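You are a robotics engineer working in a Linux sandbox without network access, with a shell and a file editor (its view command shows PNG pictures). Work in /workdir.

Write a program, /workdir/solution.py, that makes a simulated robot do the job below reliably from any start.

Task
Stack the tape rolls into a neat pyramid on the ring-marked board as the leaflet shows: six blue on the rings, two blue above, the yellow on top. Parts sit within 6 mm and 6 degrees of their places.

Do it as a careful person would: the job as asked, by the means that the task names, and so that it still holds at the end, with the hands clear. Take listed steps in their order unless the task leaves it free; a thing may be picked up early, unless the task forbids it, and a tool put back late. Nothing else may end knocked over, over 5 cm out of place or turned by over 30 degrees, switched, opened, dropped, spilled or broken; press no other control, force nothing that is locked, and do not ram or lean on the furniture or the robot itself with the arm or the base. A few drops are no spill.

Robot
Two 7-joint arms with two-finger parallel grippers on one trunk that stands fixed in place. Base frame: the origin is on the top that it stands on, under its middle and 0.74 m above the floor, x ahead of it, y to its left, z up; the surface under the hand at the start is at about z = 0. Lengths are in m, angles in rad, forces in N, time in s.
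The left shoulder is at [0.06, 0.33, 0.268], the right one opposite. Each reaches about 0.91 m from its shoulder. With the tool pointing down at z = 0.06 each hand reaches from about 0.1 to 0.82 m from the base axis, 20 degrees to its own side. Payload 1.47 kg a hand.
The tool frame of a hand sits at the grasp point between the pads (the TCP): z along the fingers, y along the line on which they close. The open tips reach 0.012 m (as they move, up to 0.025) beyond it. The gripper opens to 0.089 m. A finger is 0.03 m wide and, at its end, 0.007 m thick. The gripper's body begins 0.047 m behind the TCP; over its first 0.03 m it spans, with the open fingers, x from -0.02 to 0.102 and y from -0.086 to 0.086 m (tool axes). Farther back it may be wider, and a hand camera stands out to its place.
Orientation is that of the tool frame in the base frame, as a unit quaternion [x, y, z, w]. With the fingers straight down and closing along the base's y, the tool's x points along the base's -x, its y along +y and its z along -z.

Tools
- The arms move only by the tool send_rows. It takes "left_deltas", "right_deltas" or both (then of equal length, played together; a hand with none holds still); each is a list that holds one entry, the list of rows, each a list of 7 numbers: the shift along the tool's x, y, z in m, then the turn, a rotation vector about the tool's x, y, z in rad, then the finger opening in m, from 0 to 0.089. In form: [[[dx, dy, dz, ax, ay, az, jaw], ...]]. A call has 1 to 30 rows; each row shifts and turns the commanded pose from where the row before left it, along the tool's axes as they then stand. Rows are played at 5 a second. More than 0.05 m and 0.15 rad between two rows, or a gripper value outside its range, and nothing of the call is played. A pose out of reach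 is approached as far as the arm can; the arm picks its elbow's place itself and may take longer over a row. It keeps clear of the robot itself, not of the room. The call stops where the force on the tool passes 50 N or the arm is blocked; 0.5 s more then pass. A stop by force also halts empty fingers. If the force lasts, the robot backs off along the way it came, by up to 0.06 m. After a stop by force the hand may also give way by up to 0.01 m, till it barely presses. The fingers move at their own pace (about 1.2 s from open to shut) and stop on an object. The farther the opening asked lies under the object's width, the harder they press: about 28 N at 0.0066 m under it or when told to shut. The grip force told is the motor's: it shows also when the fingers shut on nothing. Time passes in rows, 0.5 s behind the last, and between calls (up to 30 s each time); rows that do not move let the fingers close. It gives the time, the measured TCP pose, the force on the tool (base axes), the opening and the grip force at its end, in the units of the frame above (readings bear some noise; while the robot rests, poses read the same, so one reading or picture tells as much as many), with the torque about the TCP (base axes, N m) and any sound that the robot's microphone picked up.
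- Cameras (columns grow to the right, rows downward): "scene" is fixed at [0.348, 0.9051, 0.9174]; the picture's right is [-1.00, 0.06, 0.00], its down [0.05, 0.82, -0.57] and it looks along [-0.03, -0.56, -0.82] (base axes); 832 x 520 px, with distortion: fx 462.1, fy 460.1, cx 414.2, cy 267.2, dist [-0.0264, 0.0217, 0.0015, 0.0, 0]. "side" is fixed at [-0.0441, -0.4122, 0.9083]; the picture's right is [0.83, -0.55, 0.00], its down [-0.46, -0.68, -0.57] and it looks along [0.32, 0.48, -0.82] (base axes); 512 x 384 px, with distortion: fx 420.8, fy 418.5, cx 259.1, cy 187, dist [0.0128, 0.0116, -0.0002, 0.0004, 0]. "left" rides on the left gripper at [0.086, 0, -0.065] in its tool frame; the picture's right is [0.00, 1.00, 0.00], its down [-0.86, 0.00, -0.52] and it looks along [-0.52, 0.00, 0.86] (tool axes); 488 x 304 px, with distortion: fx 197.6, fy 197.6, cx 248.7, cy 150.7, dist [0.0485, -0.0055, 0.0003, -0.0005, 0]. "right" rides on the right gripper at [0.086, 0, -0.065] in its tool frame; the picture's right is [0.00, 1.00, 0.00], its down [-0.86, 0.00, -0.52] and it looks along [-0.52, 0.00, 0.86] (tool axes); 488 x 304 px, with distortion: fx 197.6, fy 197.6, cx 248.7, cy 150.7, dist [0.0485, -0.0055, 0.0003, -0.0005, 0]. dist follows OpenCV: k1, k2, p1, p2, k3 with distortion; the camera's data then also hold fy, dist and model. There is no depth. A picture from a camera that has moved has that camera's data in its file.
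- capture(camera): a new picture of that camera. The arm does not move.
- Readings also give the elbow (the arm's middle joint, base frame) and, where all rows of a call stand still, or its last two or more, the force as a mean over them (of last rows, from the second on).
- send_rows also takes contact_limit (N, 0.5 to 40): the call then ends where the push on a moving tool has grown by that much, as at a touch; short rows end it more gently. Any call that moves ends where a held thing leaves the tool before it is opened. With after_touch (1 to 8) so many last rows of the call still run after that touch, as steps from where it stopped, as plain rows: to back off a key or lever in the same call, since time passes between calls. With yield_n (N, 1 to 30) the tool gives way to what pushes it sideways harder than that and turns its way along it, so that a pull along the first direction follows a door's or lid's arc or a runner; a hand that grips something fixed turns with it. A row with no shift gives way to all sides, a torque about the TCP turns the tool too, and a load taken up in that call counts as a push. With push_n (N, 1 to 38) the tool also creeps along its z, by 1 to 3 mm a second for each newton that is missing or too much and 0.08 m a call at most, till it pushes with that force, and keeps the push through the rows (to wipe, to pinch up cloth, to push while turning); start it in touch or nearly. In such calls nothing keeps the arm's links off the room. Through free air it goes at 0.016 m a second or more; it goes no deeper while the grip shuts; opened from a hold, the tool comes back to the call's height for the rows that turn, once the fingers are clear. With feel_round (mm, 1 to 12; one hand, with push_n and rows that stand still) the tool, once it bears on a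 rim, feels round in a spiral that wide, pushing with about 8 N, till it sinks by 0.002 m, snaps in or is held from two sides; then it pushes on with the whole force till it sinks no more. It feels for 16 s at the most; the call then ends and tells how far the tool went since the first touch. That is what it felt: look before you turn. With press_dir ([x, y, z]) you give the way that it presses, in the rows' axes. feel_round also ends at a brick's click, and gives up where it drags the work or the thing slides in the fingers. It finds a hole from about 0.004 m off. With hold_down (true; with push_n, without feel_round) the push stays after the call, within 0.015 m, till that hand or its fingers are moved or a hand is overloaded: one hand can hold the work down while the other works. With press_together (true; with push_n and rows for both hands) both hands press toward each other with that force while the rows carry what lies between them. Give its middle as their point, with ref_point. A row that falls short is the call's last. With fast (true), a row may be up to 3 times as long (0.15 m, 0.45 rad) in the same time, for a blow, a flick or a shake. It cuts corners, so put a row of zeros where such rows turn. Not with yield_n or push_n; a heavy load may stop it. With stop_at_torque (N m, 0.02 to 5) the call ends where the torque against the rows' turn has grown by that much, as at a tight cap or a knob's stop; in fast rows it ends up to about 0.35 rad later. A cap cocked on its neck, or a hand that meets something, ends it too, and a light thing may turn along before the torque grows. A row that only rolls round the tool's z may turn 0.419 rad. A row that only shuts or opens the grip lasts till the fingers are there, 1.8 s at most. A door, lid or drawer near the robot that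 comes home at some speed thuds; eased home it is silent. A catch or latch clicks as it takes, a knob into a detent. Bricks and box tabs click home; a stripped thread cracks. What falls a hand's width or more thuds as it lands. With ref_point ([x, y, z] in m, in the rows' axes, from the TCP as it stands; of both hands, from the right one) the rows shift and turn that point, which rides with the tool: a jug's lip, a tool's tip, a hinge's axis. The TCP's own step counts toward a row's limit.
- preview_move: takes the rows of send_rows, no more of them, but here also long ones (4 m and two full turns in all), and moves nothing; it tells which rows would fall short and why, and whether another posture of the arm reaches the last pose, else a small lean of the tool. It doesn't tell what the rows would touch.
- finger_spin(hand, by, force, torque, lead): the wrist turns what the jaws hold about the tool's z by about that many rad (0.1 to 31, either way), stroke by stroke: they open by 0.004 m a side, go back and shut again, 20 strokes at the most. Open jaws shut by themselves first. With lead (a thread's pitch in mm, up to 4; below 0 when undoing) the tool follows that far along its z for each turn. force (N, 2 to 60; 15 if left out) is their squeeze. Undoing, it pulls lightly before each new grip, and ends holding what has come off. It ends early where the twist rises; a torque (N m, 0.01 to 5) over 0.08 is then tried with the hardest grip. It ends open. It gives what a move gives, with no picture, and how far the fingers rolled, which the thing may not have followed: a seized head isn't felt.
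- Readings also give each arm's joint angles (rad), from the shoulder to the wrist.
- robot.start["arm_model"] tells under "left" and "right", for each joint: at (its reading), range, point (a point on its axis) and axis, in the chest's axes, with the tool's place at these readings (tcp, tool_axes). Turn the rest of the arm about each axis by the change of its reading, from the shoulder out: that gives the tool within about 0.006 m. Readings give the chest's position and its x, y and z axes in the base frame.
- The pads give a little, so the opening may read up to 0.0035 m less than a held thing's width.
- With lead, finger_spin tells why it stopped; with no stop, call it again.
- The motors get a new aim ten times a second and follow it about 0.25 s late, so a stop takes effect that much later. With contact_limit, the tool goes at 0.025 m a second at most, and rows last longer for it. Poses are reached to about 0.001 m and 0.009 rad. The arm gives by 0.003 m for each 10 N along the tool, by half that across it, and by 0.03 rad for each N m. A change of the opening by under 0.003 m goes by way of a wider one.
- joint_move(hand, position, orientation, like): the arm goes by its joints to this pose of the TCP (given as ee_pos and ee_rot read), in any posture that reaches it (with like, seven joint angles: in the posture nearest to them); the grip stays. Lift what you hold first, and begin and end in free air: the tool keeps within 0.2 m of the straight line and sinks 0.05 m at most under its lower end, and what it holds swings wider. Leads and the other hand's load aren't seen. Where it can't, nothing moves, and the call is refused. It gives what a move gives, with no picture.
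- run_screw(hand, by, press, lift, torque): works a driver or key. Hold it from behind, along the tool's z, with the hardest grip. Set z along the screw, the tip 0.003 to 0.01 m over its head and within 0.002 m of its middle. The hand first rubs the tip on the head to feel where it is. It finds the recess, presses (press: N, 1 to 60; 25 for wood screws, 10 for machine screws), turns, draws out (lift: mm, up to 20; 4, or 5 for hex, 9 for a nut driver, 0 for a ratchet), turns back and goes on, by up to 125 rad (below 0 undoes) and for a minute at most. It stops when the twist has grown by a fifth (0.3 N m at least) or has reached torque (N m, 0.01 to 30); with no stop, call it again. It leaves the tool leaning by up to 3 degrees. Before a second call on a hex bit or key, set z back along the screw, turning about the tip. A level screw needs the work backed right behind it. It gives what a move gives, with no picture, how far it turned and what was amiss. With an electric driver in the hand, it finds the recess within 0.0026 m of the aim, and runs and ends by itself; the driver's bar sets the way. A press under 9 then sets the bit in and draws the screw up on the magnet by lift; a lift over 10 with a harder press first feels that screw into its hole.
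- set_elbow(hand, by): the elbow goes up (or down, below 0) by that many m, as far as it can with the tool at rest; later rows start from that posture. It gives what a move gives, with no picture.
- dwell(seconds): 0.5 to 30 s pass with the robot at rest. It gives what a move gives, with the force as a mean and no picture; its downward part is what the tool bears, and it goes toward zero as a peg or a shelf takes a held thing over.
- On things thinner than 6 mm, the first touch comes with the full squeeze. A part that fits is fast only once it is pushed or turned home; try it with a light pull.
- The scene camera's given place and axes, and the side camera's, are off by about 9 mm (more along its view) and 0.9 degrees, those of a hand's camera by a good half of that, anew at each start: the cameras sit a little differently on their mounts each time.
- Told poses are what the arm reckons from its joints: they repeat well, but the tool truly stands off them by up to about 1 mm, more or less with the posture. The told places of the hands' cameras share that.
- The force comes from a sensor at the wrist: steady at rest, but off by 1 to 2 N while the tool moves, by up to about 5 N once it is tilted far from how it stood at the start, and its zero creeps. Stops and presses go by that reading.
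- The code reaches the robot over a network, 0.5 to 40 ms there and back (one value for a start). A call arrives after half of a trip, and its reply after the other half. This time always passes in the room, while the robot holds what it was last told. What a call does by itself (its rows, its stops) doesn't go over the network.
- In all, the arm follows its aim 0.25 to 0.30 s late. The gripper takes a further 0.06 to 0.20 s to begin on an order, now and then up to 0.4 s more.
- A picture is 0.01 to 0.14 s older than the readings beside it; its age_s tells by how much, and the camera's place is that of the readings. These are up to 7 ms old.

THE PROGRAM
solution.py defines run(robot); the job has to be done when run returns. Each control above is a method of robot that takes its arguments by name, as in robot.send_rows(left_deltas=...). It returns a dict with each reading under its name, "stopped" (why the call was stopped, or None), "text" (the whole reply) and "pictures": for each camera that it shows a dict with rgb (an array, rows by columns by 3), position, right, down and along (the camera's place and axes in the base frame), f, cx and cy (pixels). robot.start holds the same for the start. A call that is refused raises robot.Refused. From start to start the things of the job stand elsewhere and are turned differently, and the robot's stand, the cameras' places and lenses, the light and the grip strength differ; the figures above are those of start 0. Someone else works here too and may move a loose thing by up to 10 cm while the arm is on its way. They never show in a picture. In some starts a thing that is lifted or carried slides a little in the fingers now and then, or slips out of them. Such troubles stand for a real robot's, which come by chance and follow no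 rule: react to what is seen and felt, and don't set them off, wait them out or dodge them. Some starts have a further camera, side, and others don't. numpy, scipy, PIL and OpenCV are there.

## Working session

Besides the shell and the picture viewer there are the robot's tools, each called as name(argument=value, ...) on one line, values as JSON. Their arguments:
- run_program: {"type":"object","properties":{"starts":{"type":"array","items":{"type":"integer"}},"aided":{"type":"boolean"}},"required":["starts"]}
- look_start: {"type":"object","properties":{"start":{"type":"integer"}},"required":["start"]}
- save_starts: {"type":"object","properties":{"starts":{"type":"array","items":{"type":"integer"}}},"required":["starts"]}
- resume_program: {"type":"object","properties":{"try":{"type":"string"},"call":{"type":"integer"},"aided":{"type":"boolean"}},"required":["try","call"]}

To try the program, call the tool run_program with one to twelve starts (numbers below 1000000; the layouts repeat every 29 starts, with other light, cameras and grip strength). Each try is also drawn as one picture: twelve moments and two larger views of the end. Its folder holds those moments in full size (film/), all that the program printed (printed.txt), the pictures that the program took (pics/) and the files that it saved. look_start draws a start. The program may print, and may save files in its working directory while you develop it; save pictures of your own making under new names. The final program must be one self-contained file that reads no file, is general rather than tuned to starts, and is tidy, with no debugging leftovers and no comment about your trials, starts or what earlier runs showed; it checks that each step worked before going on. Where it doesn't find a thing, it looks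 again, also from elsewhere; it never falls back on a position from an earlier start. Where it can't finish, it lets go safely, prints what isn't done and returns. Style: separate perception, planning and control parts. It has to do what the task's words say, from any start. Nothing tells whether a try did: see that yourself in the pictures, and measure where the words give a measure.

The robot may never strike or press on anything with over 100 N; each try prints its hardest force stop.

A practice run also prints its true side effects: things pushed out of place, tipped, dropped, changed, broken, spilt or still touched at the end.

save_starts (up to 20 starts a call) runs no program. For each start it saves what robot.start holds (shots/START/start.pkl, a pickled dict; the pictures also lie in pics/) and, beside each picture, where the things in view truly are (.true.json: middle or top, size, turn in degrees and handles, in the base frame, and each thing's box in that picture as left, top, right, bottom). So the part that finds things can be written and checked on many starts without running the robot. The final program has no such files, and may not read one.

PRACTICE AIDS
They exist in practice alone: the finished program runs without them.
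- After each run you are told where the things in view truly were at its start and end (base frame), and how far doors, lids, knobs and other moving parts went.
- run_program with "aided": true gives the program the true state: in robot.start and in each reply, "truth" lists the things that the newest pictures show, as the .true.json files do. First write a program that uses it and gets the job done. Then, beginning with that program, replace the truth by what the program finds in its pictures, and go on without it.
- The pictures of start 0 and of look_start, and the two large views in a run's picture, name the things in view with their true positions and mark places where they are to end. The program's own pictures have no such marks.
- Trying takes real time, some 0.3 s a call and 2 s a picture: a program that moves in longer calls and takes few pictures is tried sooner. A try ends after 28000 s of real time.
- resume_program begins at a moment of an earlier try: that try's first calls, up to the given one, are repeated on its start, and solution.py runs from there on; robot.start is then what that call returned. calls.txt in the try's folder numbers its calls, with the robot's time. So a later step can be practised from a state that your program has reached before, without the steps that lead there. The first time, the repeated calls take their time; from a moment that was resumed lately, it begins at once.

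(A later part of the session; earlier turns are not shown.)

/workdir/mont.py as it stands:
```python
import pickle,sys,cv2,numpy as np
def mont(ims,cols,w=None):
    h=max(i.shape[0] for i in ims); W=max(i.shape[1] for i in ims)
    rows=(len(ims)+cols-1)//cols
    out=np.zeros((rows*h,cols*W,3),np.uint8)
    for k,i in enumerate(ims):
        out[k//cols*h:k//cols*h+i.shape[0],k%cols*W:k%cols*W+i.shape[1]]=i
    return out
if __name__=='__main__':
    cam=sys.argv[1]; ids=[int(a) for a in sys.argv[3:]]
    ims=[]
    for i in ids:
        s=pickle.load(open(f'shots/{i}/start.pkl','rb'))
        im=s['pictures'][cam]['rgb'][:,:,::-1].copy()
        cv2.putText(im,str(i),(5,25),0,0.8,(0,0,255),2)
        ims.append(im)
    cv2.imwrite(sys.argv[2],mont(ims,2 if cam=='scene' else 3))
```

View /workdir/view/a.png

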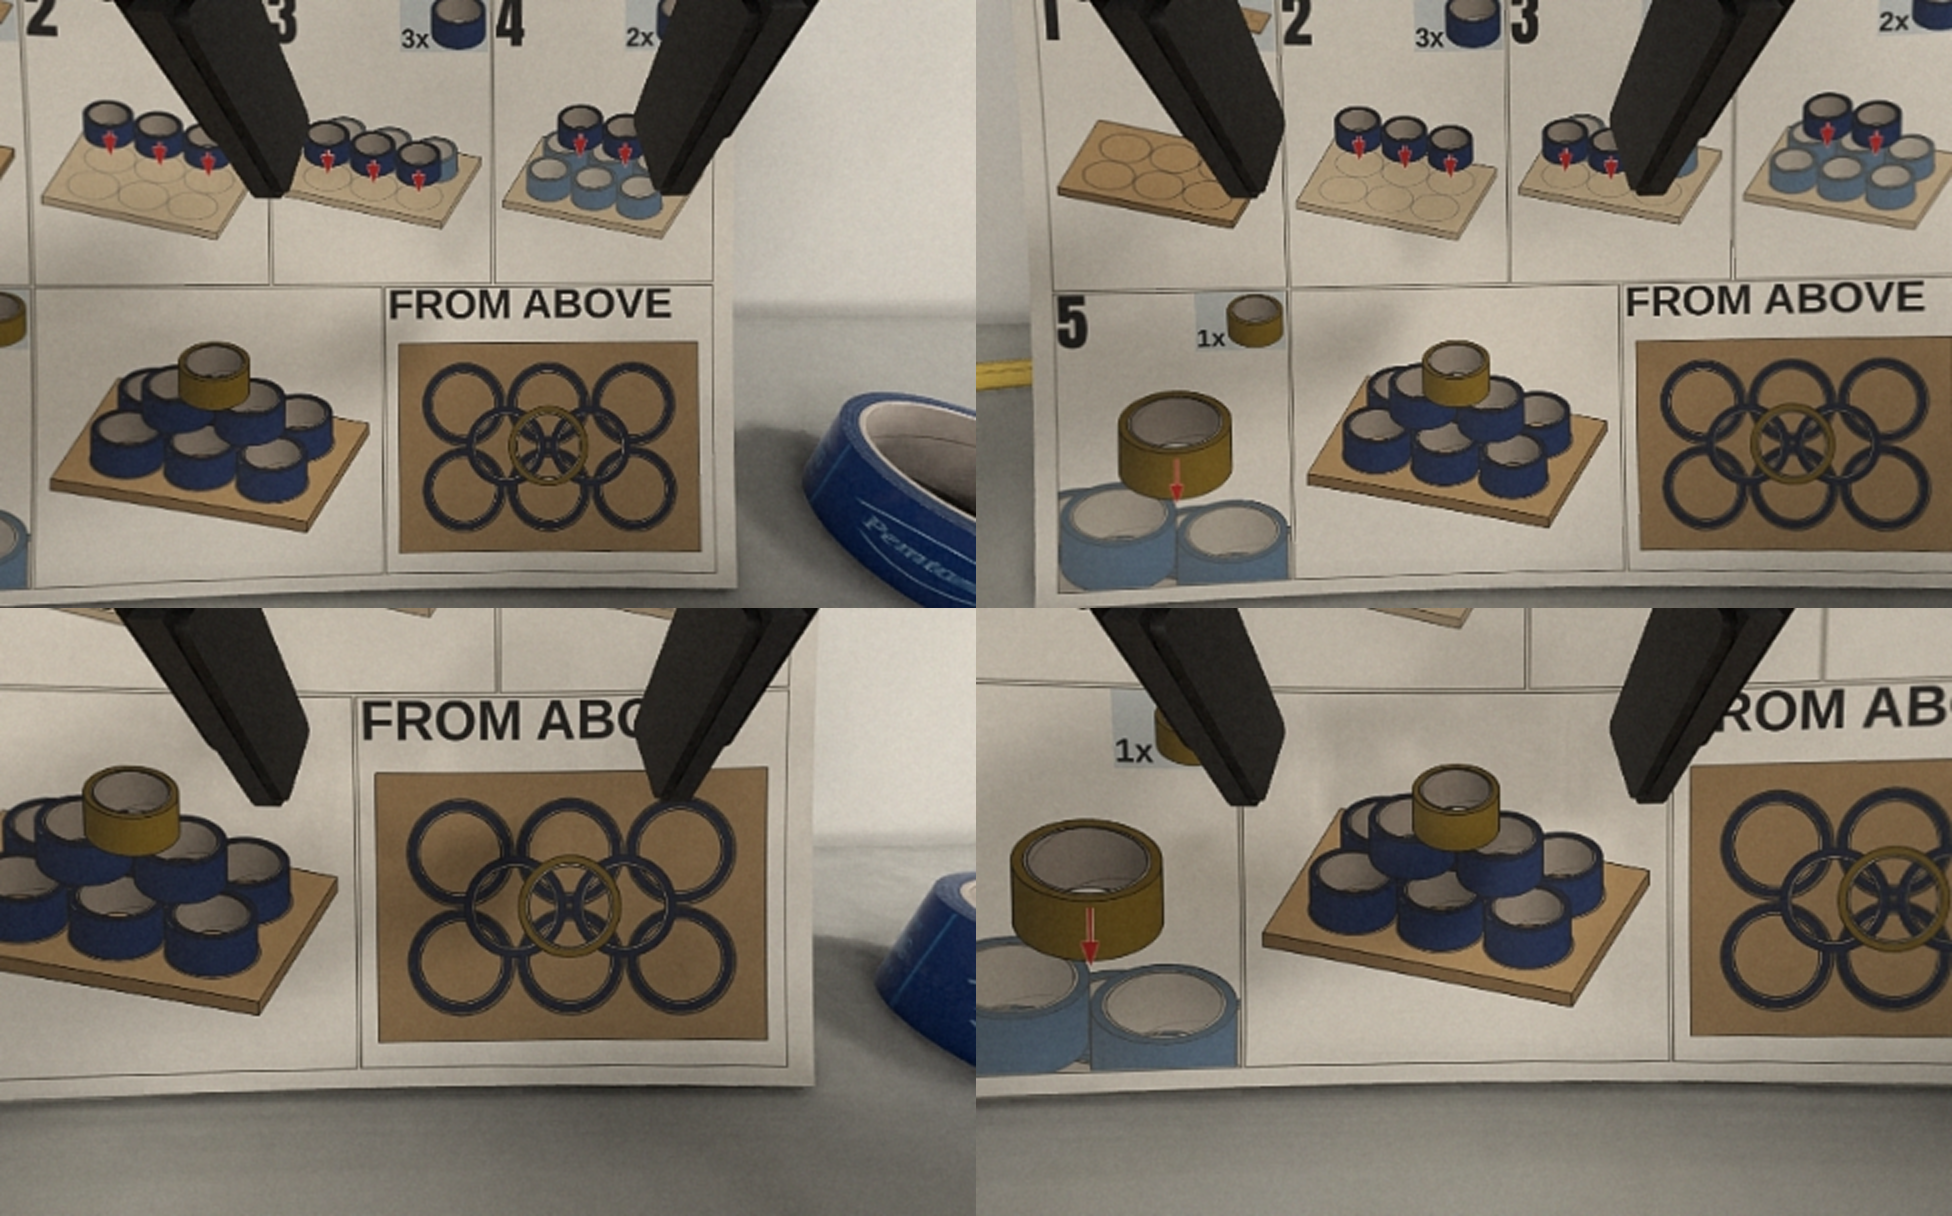

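View /workdir/view/b.png

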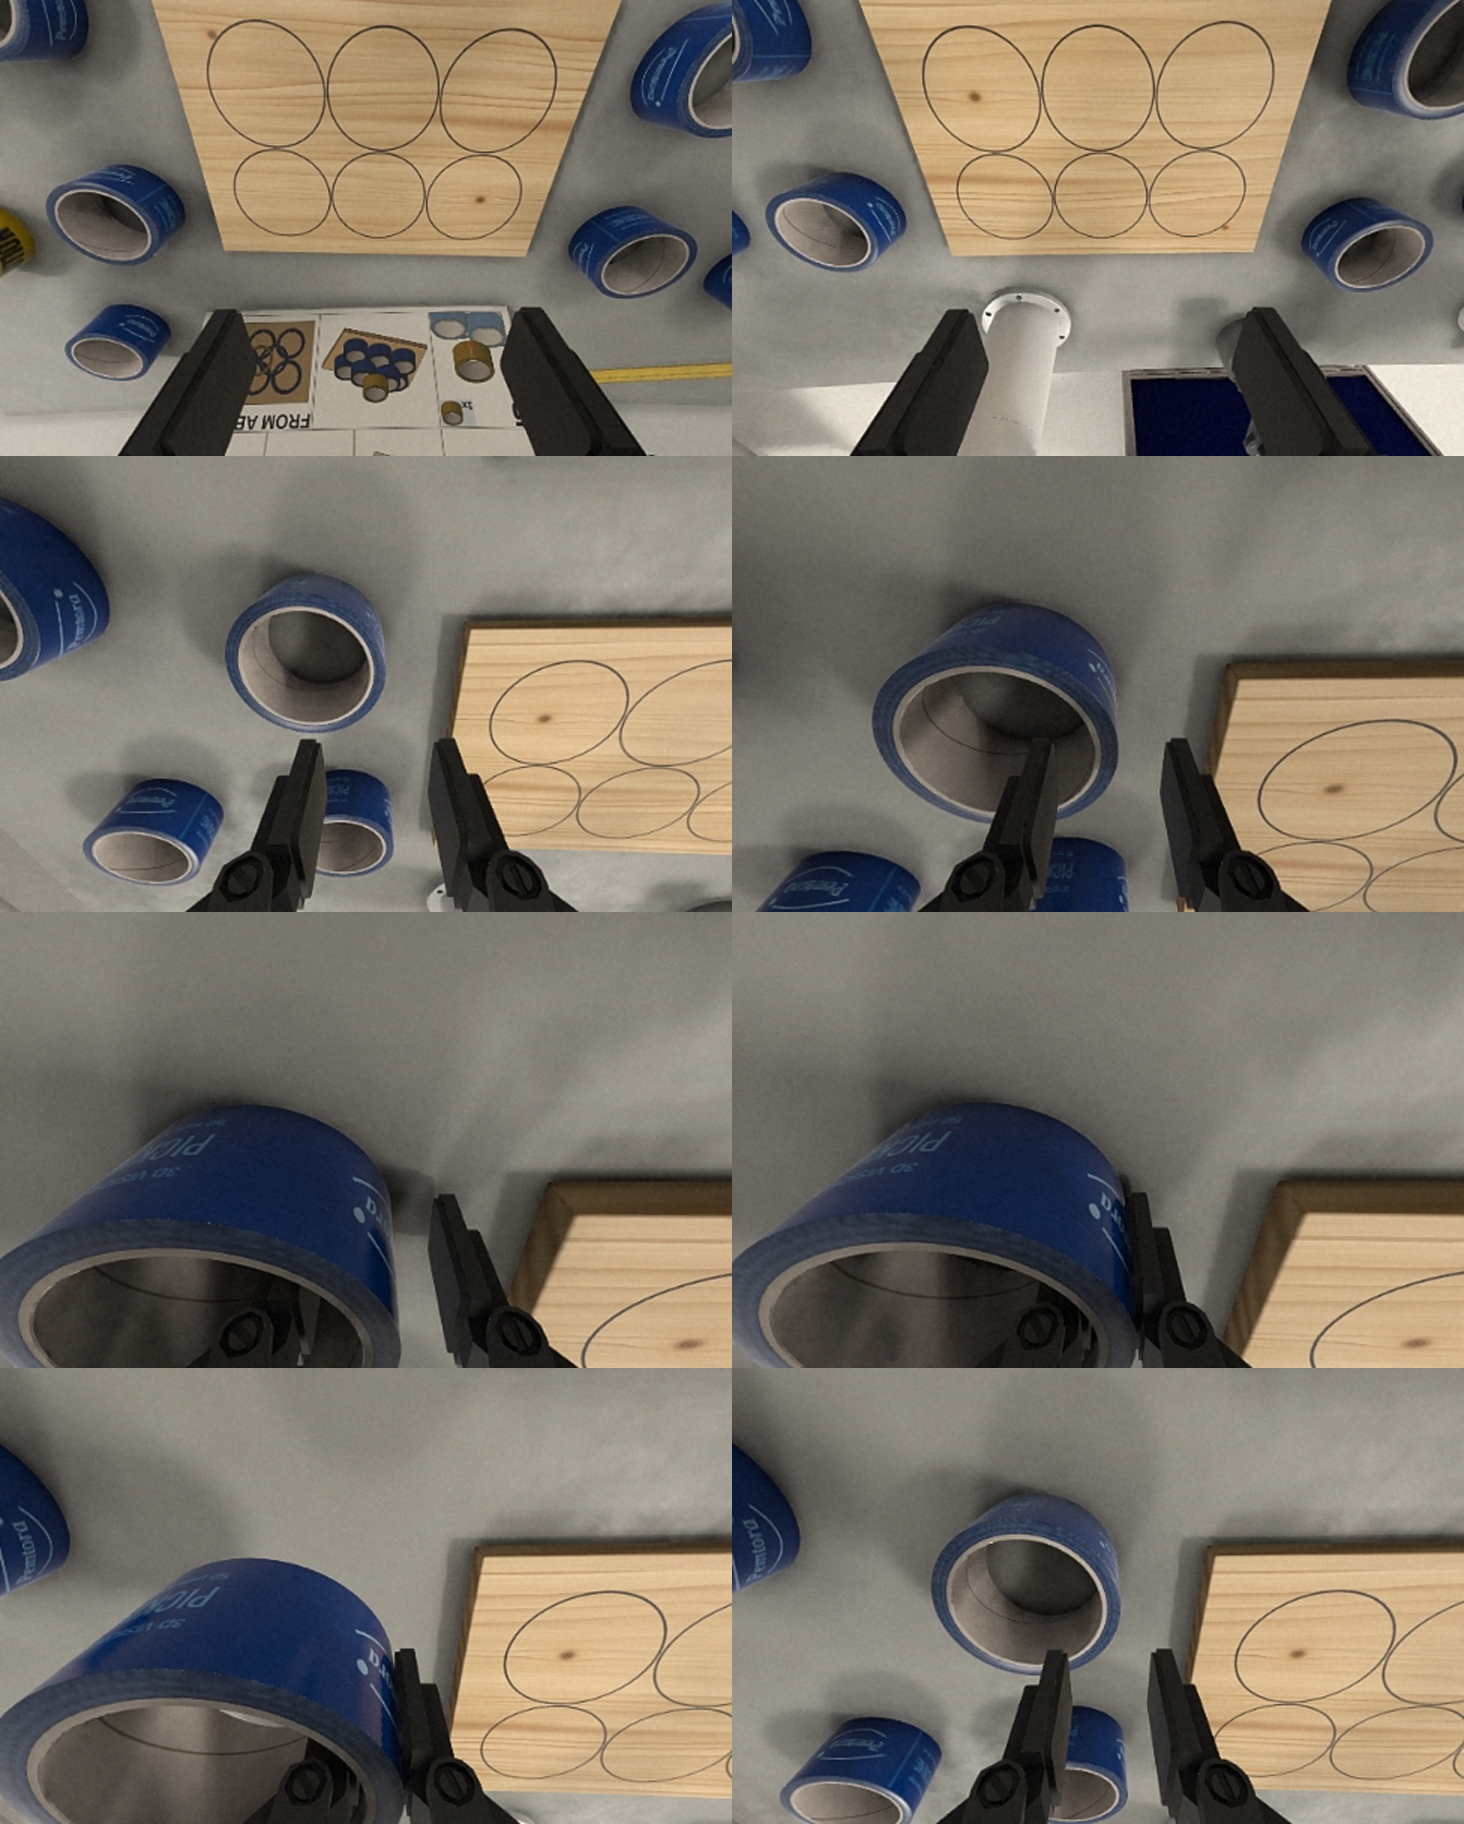

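```bash
cd /workdir; cat > geo.py <<'E'
import numpy as np, cv2, pickle
def proj(p,X):
    d=np.asarray(X)-p['position']; z=d@p['along']; x=d@p['right']/z; y=d@p['down']/z
    k1,k2,p1,p2,k3=p['dist']; r2=x*x+y*y; g=1+k1*r2+k2*r2*r2+k3*r2**3
    u=x*g+2*p1*x*y+p2*(r2+2*x*x); v=y*g+p1*(r2+2*y*y)+2*p2*x*y
    return np.stack([p['f']*u+p['cx'],p['fy']*v+p['cy']],-1)
def rect(p,c,z,half,res):
    g=np.arange(-half,half,res); X,Y=np.meshgrid(c[0]+g,c[1]+g)
    uv=proj(p,np.stack([X,Y,0*X+z],-1)).astype(np.float32)
    return cv2.remap(p['rgb'],uv[...,0],uv[...,1],cv2.INTER_CUBIC)
E
python3 -c "
from geo import *
from mont import mont
L=pickle.load(open('runs/003_start0/log.pkl','rb'))
for i,(c,r) in enumerate(L): print(i,c,list(r['pictures']),r['pictures'][c]['position'],r['pictures'][c]['age_s'])
P=[r['pictures'][c] for c,r in L]
ims=[rect(P[5],(.31,.207),.018,.2,.0005),rect(P[9],(.31,.207),.018,.2,.0005),rect(P[12],(.432,.487),.05,.08,.0002),rect(P[13],(.432,.487),.05,.08,.0002)]
cv2.imwrite('view/a.png',mont(ims,2)[:,:,::-1])
"
cat > solution.py <<'E'
import numpy as np, pickle, time
from scipy.spatial.transform import Rotation as Rot
R0=np.diag([-1.,1,-1])
def Rz(a): return Rot.from_euler('z',a).as_matrix()
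def run(robot):
    s=robot.start; h='left'; sh=np.array([.06,.33])
    p0=np.array(s[h+'_ee_pos']); Ra=Rot.from_quat(s[h+'_ee_rot']).as_matrix()
    def prev(way):
        rows=[];p=p0;psi=0.
        for q,ps in way:
            q=np.array(q); n=int(max(1,np.ceil(abs(ps-psi)/1.5)))
            for i in range(n):
                R=Rz(psi+(ps-psi)*i/n)@R0
                rows.append([float(v) for v in [*(R.T@(q-p)/n),0,0,-(ps-psi)/n,.03]])
            p=q;psi=ps
        t=time.time()
        r=robot.preview_move(left_deltas=[rows]); return len(rows),r['text'],round(time.time()-t,2)
    for hd in (.6,1.35):
      for r in (.13,.16,.18,.2,.22):
        for phi in (1.,1.57,3.14,4.7):
            u=np.array([np.cos(hd),np.sin(hd)])
            print(hd,r,phi,prev([([.4,.33,.25],phi),([*(sh+.3*u),.2],hd+phi),([*(sh+r*u),.15],hd+phi),([*(sh+r*u),.03],hd+phi)]))
    hd=-.9;u=np.array([np.cos(hd),np.sin(hd)])
    for z in (.03,.15,.25):
      for r in (.68,.70,.72,.74,.76,.78):
            print(z,r,prev([([*(sh+.5*u),.25],hd+3.14),([*(sh+r*u),z],hd+3.14)]))
E
```

```text
0 left ['left'] [0.4128 0.1699 0.216 ] 0.092
1 left ['left'] [0.4419 0.0796 0.2152] 0.104
2 left ['left'] [0.4428 0.1999 0.216 ] 0.101
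3 left ['left'] [0.4432 0.0793 0.1361] 0.107
4 left ['left'] [0.4422 0.2001 0.1349] 0.103
5 left ['left'] [0.2239 0.2001 0.3156] 0.113
6 left ['left'] [0.3099 0.1134 0.3143] 0.115
7 scene ['scene'] [0.348  0.9051 0.9174] 0.096
8 side ['side'] [-0.0441 -0.4122  0.9083] 0.091
9 left ['left'] [0.3952 0.1952 0.3136] 0.088
10 scene ['scene'] [0.348  0.9051 0.9174] 0.102
11 side ['side'] [-0.0441 -0.4122  0.9083] 0.097
12 left ['left'] [0.5158 0.4412 0.214 ] 0.101
13 left ['left'] [0.5156 0.4382 0.1454] 0.108
14 left ['left'] [0.516  0.4405 0.0946] 0.105
15 scene ['scene'] [0.348  0.9051 0.9174] 0.086
16 left ['left'] [0.5153 0.4411 0.0956] 0.092
17 left ['left'] [0.5144 0.4392 0.1848] 0.112
18 scene ['scene'] [0.348  0.9051 0.9174] 0.083
19 left ['left'] [0.5159 0.4398 0.0977] 0.108
20 left ['left'] [0.5144 0.4403 0.1854] 0.112
```

View /workdir/view/a.png

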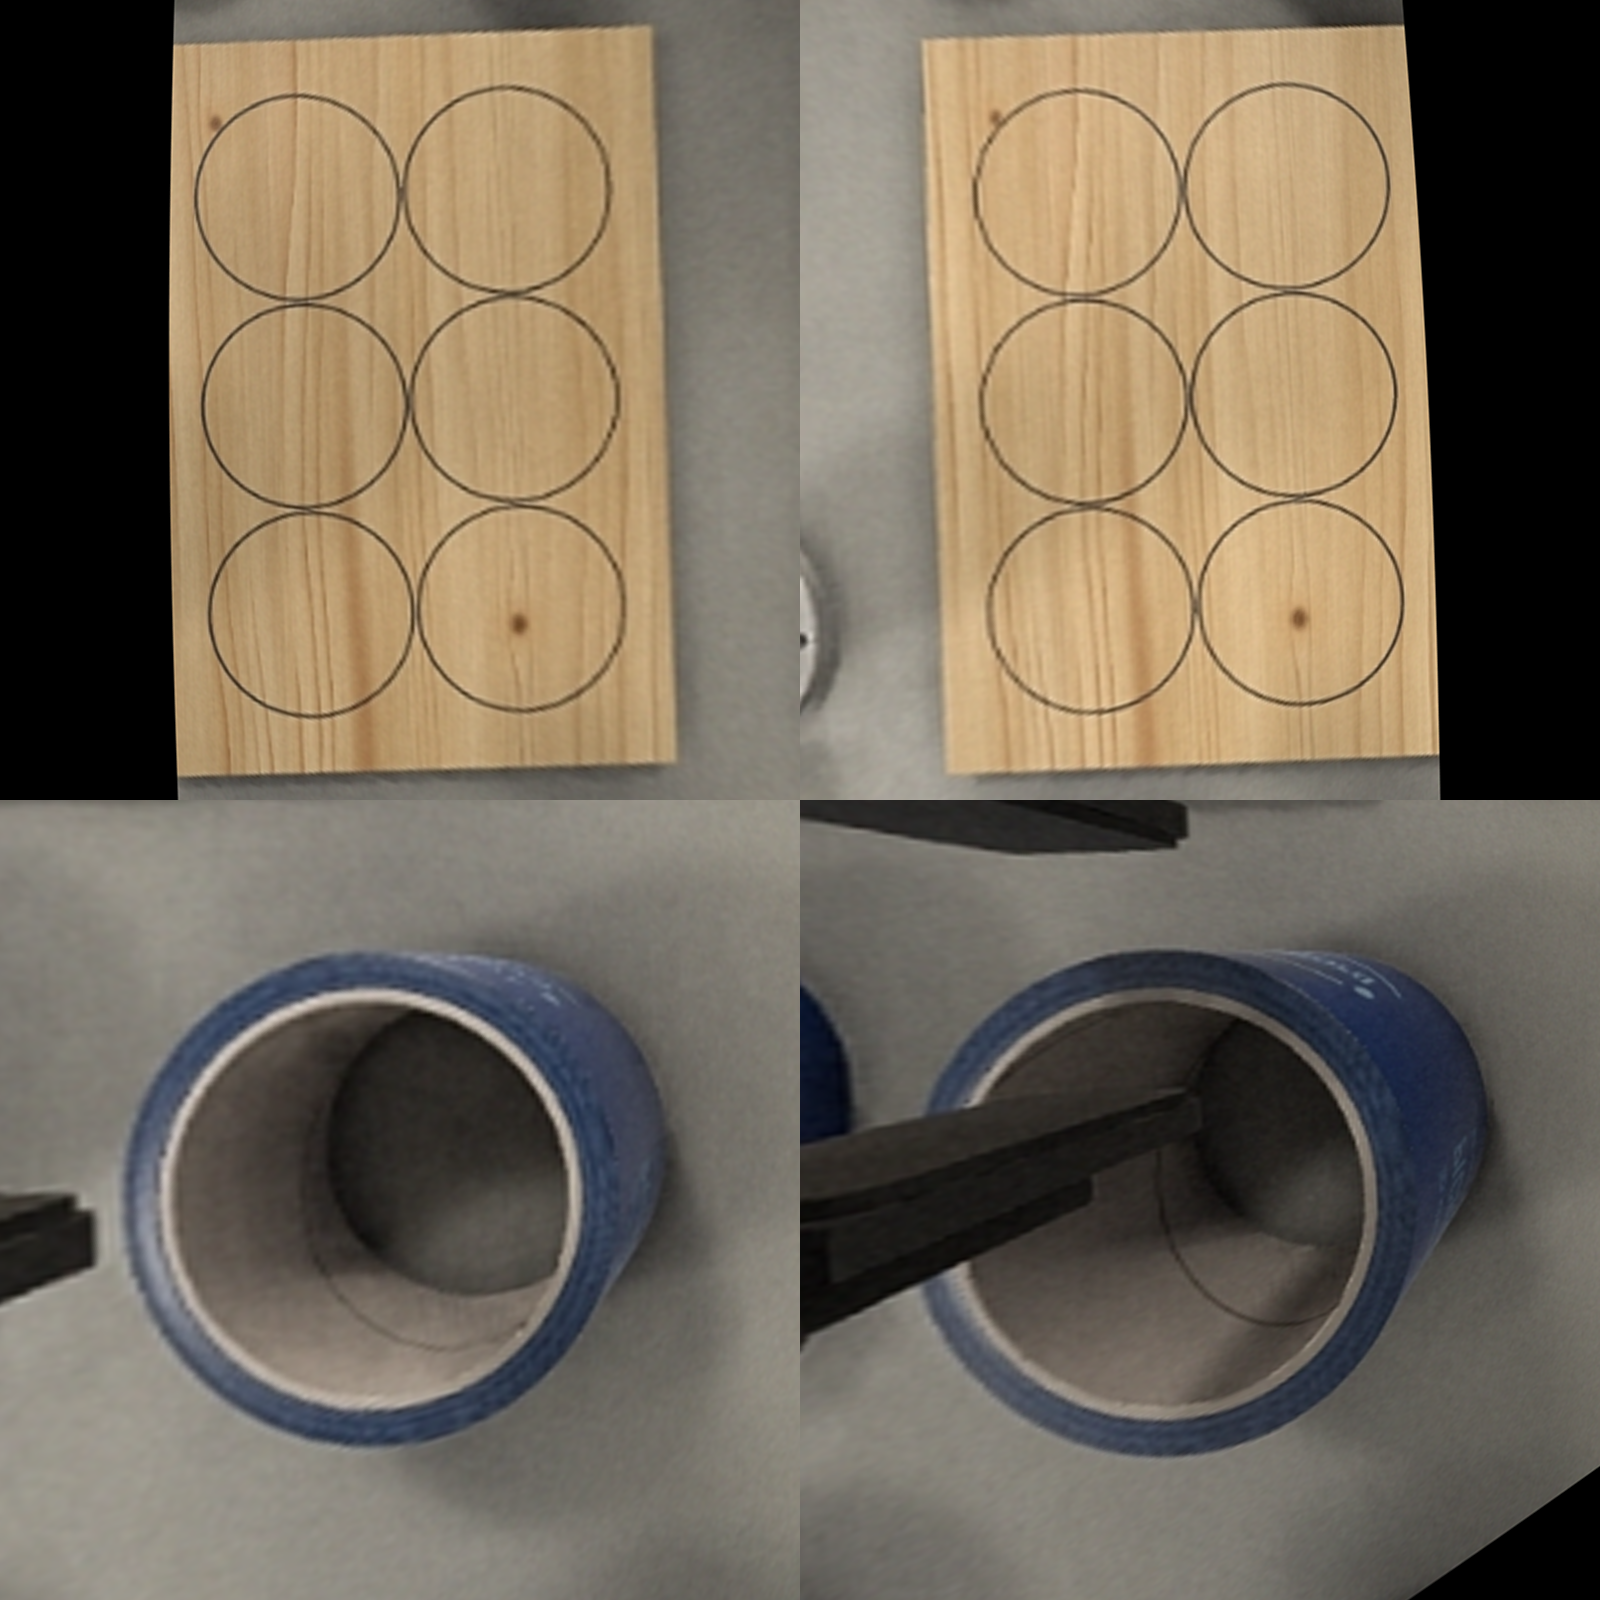

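run_program(starts=[15])

```text
start 15: the program ran to its end; ended at 0 s after 58 calls; force stops 0; side effects: none; picture: runs/004_start15/film.png
truly, at the start (base frame, m): ring-marked board middle [0.278, -0.108, 0.009], turned 166.0 degrees; tape roll middle [0.15, 0.147, 0.025], turned -47.0 degrees; tape roll middle [0.218, -0.353, 0.025], turned -67.0 degrees; tape roll middle [0.307, 0.344, 0.025], turned 105.0 degrees; tape roll middle [0.164, -0.508, 0.025], turned -120.0 degrees; tape roll middle [0.424, 0.139, 0.025], turned -122.0 degrees; tape roll middle [0.404, -0.361, 0.025], turned 143.0 degrees; tape roll middle [0.456, 0.312, 0.025], turned 65.0 degrees; tape roll middle [0.632, -0.367, 0.025], turned -177.0 degrees; tape roll middle [0.308, -0.519, 0.025], turned -95.0 degrees; leaflet middle [0.623, -0.037, 0.133], turned -92.0 degrees
truly, at the end (base frame, m): ring-marked board middle [0.278, -0.108, 0.009], turned 166.0 degrees; tape roll middle [0.15, 0.147, 0.025], turned -47.0 degrees; tape roll middle [0.218, -0.353, 0.025], turned -67.0 degrees; tape roll middle [0.307, 0.344, 0.025], turned 105.0 degrees; tape roll middle [0.164, -0.508, 0.025], turned -120.0 degrees; tape roll middle [0.424, 0.139, 0.025], turned -122.0 degrees; tape roll middle [0.404, -0.361, 0.025], turned 143.0 degrees; tape roll middle [0.456, 0.312, 0.025], turned 65.0 degrees; tape roll middle [0.632, -0.367, 0.025], turned -177.0 degrees; tape roll middle [0.308, -0.519, 0.025], turned -95.0 degrees; leaflet middle [0.623, -0.037, 0.133], turned -92.0 degrees
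 'left hand would fall short: row 3 (row 3: the arm is stretched; short by 0.073 m and 0.0 rad; no clear posture reaches the last pose from here; it does with the tool turned by [-0.419, -0.332, 0.0] rad about the base axes)', 0.87)
0.15 0.68 (3, 'every row is in reach', 0.17)
0.15 0.7 (3, 'every row is in reach', 0.17)
0.15 0.72 (3, 'left hand would fall short: row 3 (row 3: the arm is stretched; short by 0.01 m and 0.0 rad; no clear posture reaches the last pose from here; it does with the tool turned by [-0.209, -0.157, 0.0] rad about the base axes)', 0.72)
0.15 0.74 (3, 'left hand would fall short: row 3 (row 3: the arm is stretched; short by 0.033 m and 0.0 rad; no clear posture reaches the last pose from here; it does with the tool turned by [-0.052, -0.524, 0.0] rad about the base axes)', 0.77)
0.15 0.76 (3, 'left hand would fall short: row 3 (row 3: the arm is stretched; short by 0.057 m and 0.0 rad; no clear posture reaches the last pose from here; it does with the tool turned by [-0.419, -0.332, 0.0] rad about the base axes)', 0.77)
0.15 0.78 (3, 'left hand would fall short: row 3 (row 3: the arm is stretched; short by 0.079 m and 0.0 rad; no clear posture reaches the last pose from here; it does with the tool turned by [-0.419, -0.332, 0.0] rad about the base axes)', 0.79)
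0.25 0.68 (3, 'every row is in reach', 0.17)
0.25 0.7 (3, 'left hand would fall short: row 3 (row 3: the arm is stretched; short by 0.017 m and 0.0 rad; no clear posture reaches the last pose from here; it does with the tool turned by [-0.209, -0.157, 0.0] rad about the base axes)', 0.73)
0.25 0.72 (3, 'left hand would fall short: row 3 (row 3: the arm is stretched; short by 0.037 m and 0.0 rad; no clear posture reaches the last pose from here; it does with the tool turned by [-0.052, -0.524, 0.0] rad about the base axes)', 0.72)
0.25 0.74 (3, 'left hand would fall short: row 3 (row 3: the arm is stretched; short by 0.057 m and 0.0 rad; no clear posture reaches the last pose from here; it does with the tool turned by [-0.419, -0.332, 0.0] rad about the base axes)', 0.77)
0.25 0.76 (3, 'left hand would fall short: row 3 (row 3: the arm is stretched; short by 0.078 m and 0.0 rad; no clear posture reaches the last pose from here; it does with the tool turned by [-0.419, -0.332, 0.0] rad about the base axes)', 0.82)
0.25 0.78 (3, 'left hand would fall short: row 3 (row 3: the arm is stretched; short by 0.097 m and 0.0 rad; no clear posture reaches the last pose from here)', 0.83)
```

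```bash
cd /workdir; sed 's/left hand would fall short//' runs/004_start15/printed.txt | cut -c1-260
```

```text
0.6 0.13 1.0 (4, ': row 4 (row 4: joint 2, 4 at its end (1 is at the shoulder); short by 0.081 m and 0.0 rad; no clear posture reaches the last pose from here; it does with the tool turned by [-0.262, 0.0, 0.0] rad about the base axes)', 0.72)
0.6 0.13 1.57 (5, ": row 4, 5 (row 4: the arm would meet the robot's body; short by 0.021 m and 0.0 rad; no clear posture reaches the last pose from here)", 0.78)
0.6 0.13 3.14 (6, ': row 6 (row 6: joint 2, 4 at its end (1 is at the shoulder); short by 0.081 m and 0.0 rad; another posture of the arm reaches the last pose)', 1.13)
0.6 0.13 4.7 (7, ": row 6, 7 (row 6: the arm would meet the robot's body; short by 0.021 m and 0.0 rad; no clear posture reaches the last pose from here)", 1.7)
0.6 0.16 1.0 (4, ': row 4 (row 4: joint 2, 4 at its end (1 is at the shoulder); short by 0.037 m and 0.0 rad; another posture of the arm reaches the last pose)', 0.94)
0.6 0.16 1.57 (5, ': row 5 (row 5: joint 2, 4 at its end (1 is at the shoulder); short by 0.037 m and 0.0 rad; no clear posture reaches the last pose from here; it does with the tool turned by [-0.262, 0.052, 0.0] rad about the base axes)', 0.89)
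0.6 0.16 3.14 (6, ': row 6 (row 6: joint 2, 4 at its end (1 is at the shoulder); short by 0.038 m and 0.0 rad; another posture of the arm reaches the last pose)', 1.22)
0.6 0.16 4.7 (7, ': row 7 (row 7: joint 2, 4 at its end (1 is at the shoulder); short by 0.037 m and 0.0 rad; no clear posture reaches the last pose from here; it does with the tool turned by [-0.14, 0.209, 0.0] rad about the base axes)', 1.65)
0.6 0.18 1.0 (4, 'every row is in reach', 1.08)
0.6 0.18 1.57 (5, ": row 5 (row 5: the arm would meet the robot's body; short by 0.02 m and 0.0 rad; another posture of the arm reaches the last pose)", 1.05)
0.6 0.18 3.14 (6, ": row 6 (row 6: the arm would meet the robot's body; short by 0.02 m and 0.0 rad; another posture of the arm reaches the last pose)", 1.34)
0.6 0.18 4.7 (7, ": row 7 (row 7: the arm would meet the robot's body; short by 0.02 m and 0.0 rad; another posture of the arm reaches the last pose)", 1.63)
0.6 0.2 1.0 (4, 'every row is in reach', 0.19)
0.6 0.2 1.57 (5, 'every row is in reach', 0.2)
0.6 0.2 3.14 (6, 'every row is in reach', 0.21)
0.6 0.2 4.7 (7, 'every row is in reach', 0.27)
0.6 0.22 1.0 (4, 'every row is in reach', 0.19)
0.6 0.22 1.57 (5, 'every row is in reach', 0.2)
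0.6 0.22 3.14 (6, 'every row is in reach', 0.22)
0.6 0.22 4.7 (7, 'every row is in reach', 0.24)
1.35 0.13 1.0 (4, ': row 4 (row 4: joint 2, 4 at its end (1 is at the shoulder); short by 0.081 m and 0.0 rad; no clear posture reaches the last pose from here; it does with the tool turned by [-0.192, -0.192, 0.0] rad about the base axes)', 1.17)
1.35 0.13 1.57 (5, ": row 4, 5 (row 4: the arm would meet the robot's body; short by 0.021 m and 0.0 rad; no clear posture reaches the last pose from here; it does with the tool turned by [-0.436, -0.279, 0.0] rad about the base axes)", 1.24)
1.35 0.13 3.14 (6, ': row 6 (row 6: joint 2, 4 at its end (1 is at the shoulder); short by 0.081 m and 0.0 rad; another posture of the arm reaches the last pose)', 1.48)
1.35 0.13 4.7 (7, ": row 6, 7 (row 6: the arm would meet the robot's body; short by 0.021 m and 0.0 rad; no clear posture reaches the last pose from here; it does with the tool turned by [-0.506, 0.122, 0.0] rad about the base axes)", 1.9)
1.35 0.16 1.0 (4, ': row 4 (row 4: joint 2, 4 at its end (1 is at the shoulder); short by 0.038 m and 0.0 rad; another posture of the arm reaches the last pose)', 1.1)
1.35 0.16 1.57 (5, ': row 5 (row 5: joint 2, 4 at its end (1 is at the shoulder); short by 0.038 m and 0.0 rad; another posture of the arm reaches the last pose)', 1.21)
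1.35 0.16 3.14 (6, ': row 6 (row 6: joint 2, 4 at its end (1 is at the shoulder); short by 0.038 m and 0.0 rad; another posture of the arm reaches the last pose)', 1.41)
1.35 0.16 4.7 (7, ': row 7 (row 7: joint 2, 4 at its end (1 is at the shoulder); short by 0.038 m and 0.0 rad; another posture of the arm reaches the last pose)', 1.85)
1.35 0.18 1.0 (4, 'every row is in reach', 1.21)
1.35 0.18 1.57 (5, 'every row is in reach', 1.28)
1.35 0.18 3.14 (6, 'every row is in reach', 1.7)
1.35 0.18 4.7 (7, 'every row is in reach', 1.92)
1.35 0.2 1.0 (4, 'every row is in reach', 0.2)
1.35 0.2 1.57 (5, 'every row is in reach', 0.25)
1.35 0.2 3.14 (6, 'every row is in reach', 0.24)
1.35 0.2 4.7 (7, 'every row is in reach', 0.3)
1.35 0.22 1.0 (4, 'every row is in reach', 0.2)
1.35 0.22 1.57 (5, 'every row is in reach', 0.21)
1.35 0.22 3.14 (6, 'every row is in reach', 0.22)
1.35 0.22 4.7 (7, 'every row is in reach', 0.26)
0.03 0.68 (3, 'every row is in reach', 0.18)
0.03 0.7 (3, 'every row is in reach', 0.17)
0.03 0.72 (3, 'every row is in reach', 0.17)
0.03 0.74 (3, ': row 3 (row 3: the arm is stretched; short by 0.021 m and 0.0 rad; no clear posture reaches the last pose from here; it does with the tool turned by [-0.209, -0.157, 0.0] rad about the base axes)', 0.78)
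0.03 0.76 (3, ': row 3 (row 3: the arm is stretched; short by 0.048 m and 0.0 rad; no clear posture reaches the last pose from here; it does with the tool turned by [-0.419, -0.332, 0.0] rad about the base axes)', 0.82)
0.03 0.78 (3, ': row 3 (row 3: the arm is stretched; short by 0.073 m and 0.0 rad; no clear posture reaches the last pose from here; it does with the tool turned by [-0.419, -0.332, 0.0] rad about the base axes)', 0.87)
0.15 0.68 (3, 'every row is in reach', 0.17)
0.15 0.7 (3, 'every row is in reach', 0.17)
0.15 0.72 (3, ': row 3 (row 3: the arm is stretched; short by 0.01 m and 0.0 rad; no clear posture reaches the last pose from here; it does with the tool turned by [-0.209, -0.157, 0.0] rad about the base axes)', 0.72)
0.15 0.74 (3, ': row 3 (row 3: the arm is stretched; short by 0.033 m and 0.0 rad; no clear posture reaches the last pose from here; it does with the tool turned by [-0.052, -0.524, 0.0] rad about the base axes)', 0.77)
0.15 0.76 (3, ': row 3 (row 3: the arm is stretched; short by 0.057 m and 0.0 rad; no clear posture reaches the last pose from here; it does with the tool turned by [-0.419, -0.332, 0.0] rad about the base axes)', 0.77)
0.15 0.78 (3, ': row 3 (row 3: the arm is stretched; short by 0.079 m and 0.0 rad; no clear posture reaches the last pose from here; it does with the tool turned by [-0.419, -0.332, 0.0] rad about the base axes)', 0.79)
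0.25 0.68 (3, 'every row is in reach', 0.17)
0.25 0.7 (3, ': row 3 (row 3: the arm is stretched; short by 0.017 m and 0.0 rad; no clear posture reaches the last pose from here; it does with the tool turned by [-0.209, -0.157, 0.0] rad about the base axes)', 0.73)
0.25 0.72 (3, ': row 3 (row 3: the arm is stretched; short by 0.037 m and 0.0 rad; no clear posture reaches the last pose from here; it does with the tool turned by [-0.052, -0.524, 0.0] rad about the base axes)', 0.72)
0.25 0.74 (3, ': row 3 (row 3: the arm is stretched; short by 0.057 m and 0.0 rad; no clear posture reaches the last pose from here; it does with the tool turned by [-0.419, -0.332, 0.0] rad about the base axes)', 0.77)
0.25 0.76 (3, ': row 3 (row 3: the arm is stretched; short by 0.078 m and 0.0 rad; no clear posture reaches the last pose from here; it does with the tool turned by [-0.419, -0.332, 0.0] rad about the base axes)', 0.82)
0.25 0.78 (3, ': row 3 (row 3: the arm is stretched; short by 0.097 m and 0.0 rad; no clear posture reaches the last pose from here)', 0.83)
```

```bash
cd /workdir; cat > leaf1.py <<'E'
from geo import *
L=pickle.load(open('runs/003_start0/log.pkl','rb'))
p=L[3][1]['pictures']['left']
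K=np.array([[p['f'],0,p['cx']],[0,p['fy'],p['cy']],[0,0,1]])
im=p['rgb'].astype(np.float32)
# corners as read from the 2x rotated view
c=np.array([[375,772-608],[768,767-608],[768,1037-608],[379,1040-608]],float)
c=np.array([488,304])-1-((c+.5)/2-.5)
n=cv2.undistortPoints(c[:,None],K,p['dist'])[:,0]
W,H=1440,1000
Hm=cv2.getPerspectiveTransform(np.float32([[0,0],[W,0],[W,H],[0,H]])+40,n.astype(np.float32))
X,Y=np.meshgrid(np.arange(W+80),np.arange(H+80))
q=cv2.perspectiveTransform(np.stack([X,Y],-1).astype(np.float32),Hm)
pp=dict(p,position=np.zeros(3),right=np.eye(3)[0],down=np.eye(3)[1],along=np.eye(3)[2])
uv=proj(pp,np.concatenate([q,np.ones_like(q[...,:1])],-1)).astype(np.float32)
o=cv2.remap(p['rgb'],uv[...,0],uv[...,1],cv2.INTER_CUBIC)
o=np.clip(o*1.8,0,255).astype(np.uint8)
P=.102
def circ(x,y,col):
    for a in np.arange(0,6.28,.06):
        cv2.circle(o,(int(760+4000*(x+.048*np.cos(a))),int(540+4000*(y+.048*np.sin(a)))),1,col,-1)
for i in (-1,0,1):
    for j in (-.5,.5): circ(i*P,j*P,(0,255,0))
for i in (-.5,.5): circ(i*P,0,(255,0,0))
circ(0,0,(0,255,255))
cv2.imwrite('view/a.png',o[:,:,::-1])
E
python3 leaf1.py
```

```text
(no output)
```

View /workdir/view/a.png

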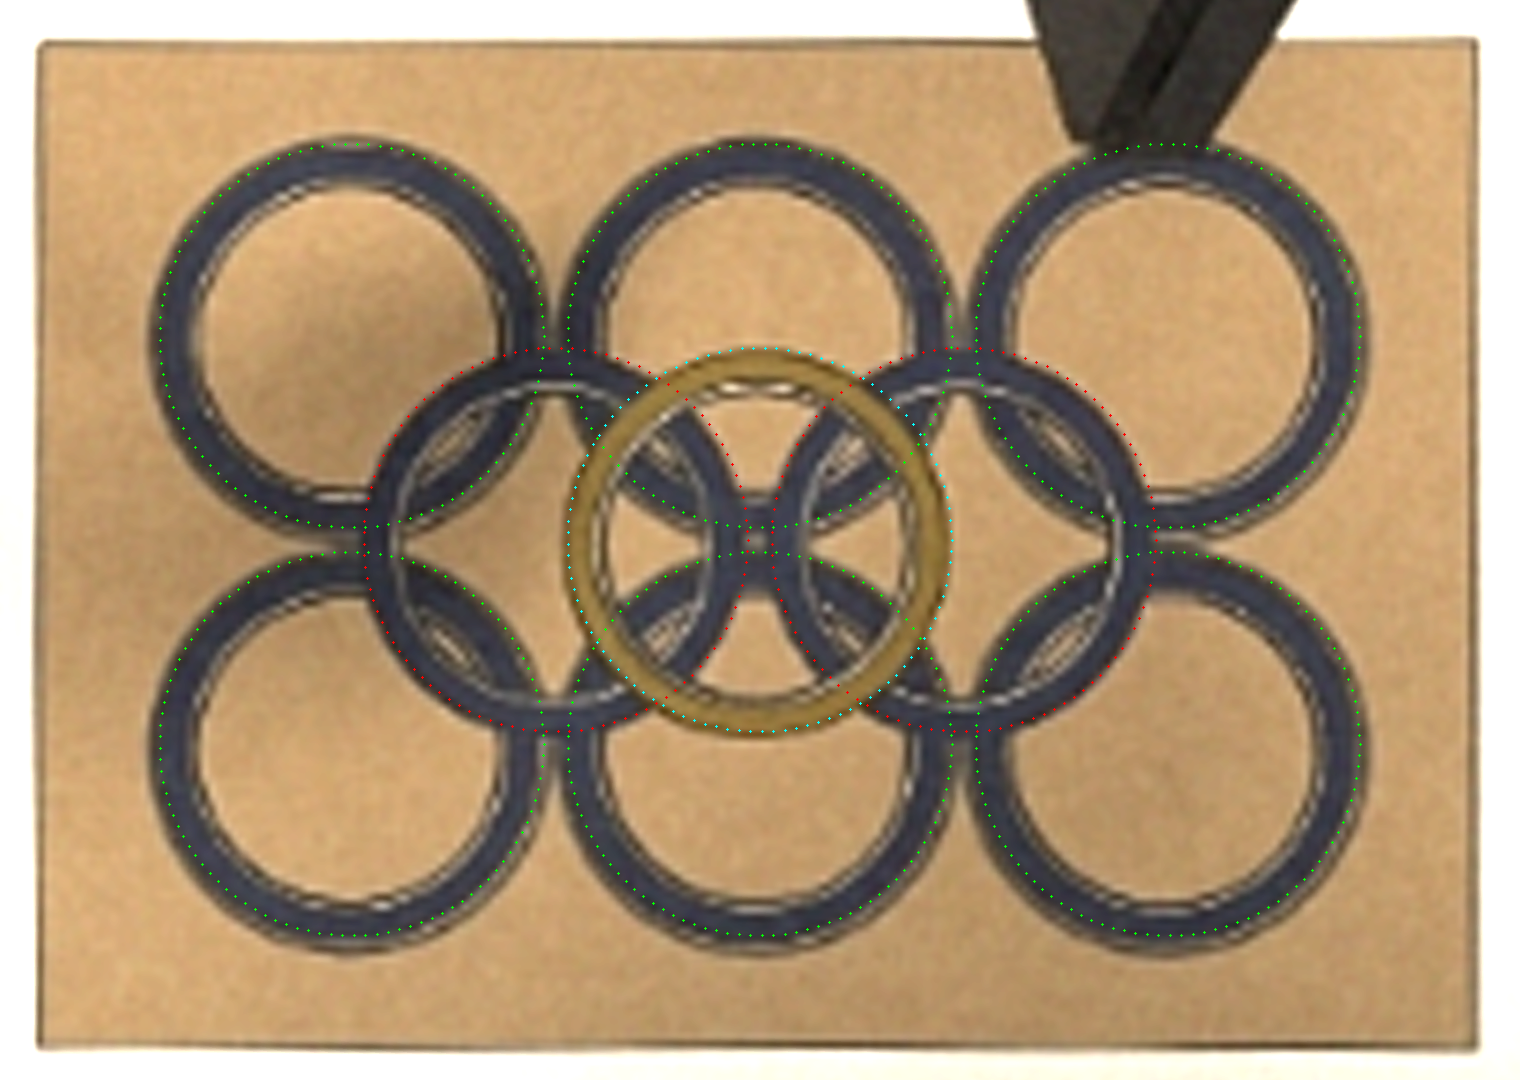

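```bash
cd /workdir; cat > leaf2.py <<'E'
from geo import *
import json,glob
from mont import mont
def truth(i):
    th={}
    for f in glob.glob(f'shots/{i}/pics/*.true.json'):
        for t in json.load(open(f))['things']: th[(t['name'],tuple(t['centre']))]=t
    return list(th.values())
def line(im,p,A,B,col):
    uv=proj(p,np.linspace(A,B,40))
    cv2.polylines(im,[np.int32(uv*16)],False,col,1,cv2.LINE_AA,4)
if __name__=='__main__':
  ims=[]
  for i in (1,9,15,24,2,18):
    p=pickle.load(open(f'shots/{i}/start.pkl','rb'))['pictures']['scene']
    t=[t for t in truth(i) if t['name']=='leaflet'][0]
    a=np.radians(t['yaw']); u=np.array([np.cos(a),np.sin(a),0]); n=np.array([-u[1],u[0],0]); c=np.array([*t['centre'][:2],0]); Z=np.array([0,0,1.])
    im=p['rgb'].copy()
    for s in (-.21,.21):
        line(im,p,c+s*u-.0965*n,c+s*u+.0965*n,(255,0,0))
        line(im,p,c+s*u-.0965*n,c+s*u+.0965*n+.265*Z,(255,0,0))
        line(im,p,c+s*u-.0965*n,c+s*u+.05*n+.265*Z,(0,255,0))
    for x in (.7,.75,.8): line(im,p,[x,-.6,0],[x,.8,0],(0,255,255))
    for q in ((.06,.33),(.06,-.33),(0,0)):
        A=np.linspace(0,6.28,30); cv2.polylines(im,[np.int32(proj(p,np.c_[q[0]+.065*np.cos(A),q[1]+.065*np.sin(A),0*A]))],True,(255,0,255))
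    ims.append(im)
  cv2.imwrite('view/a.png',mont(ims,2)[:,:,::-1])
E
python3 leaf2.py
```

```text
(no output)
```

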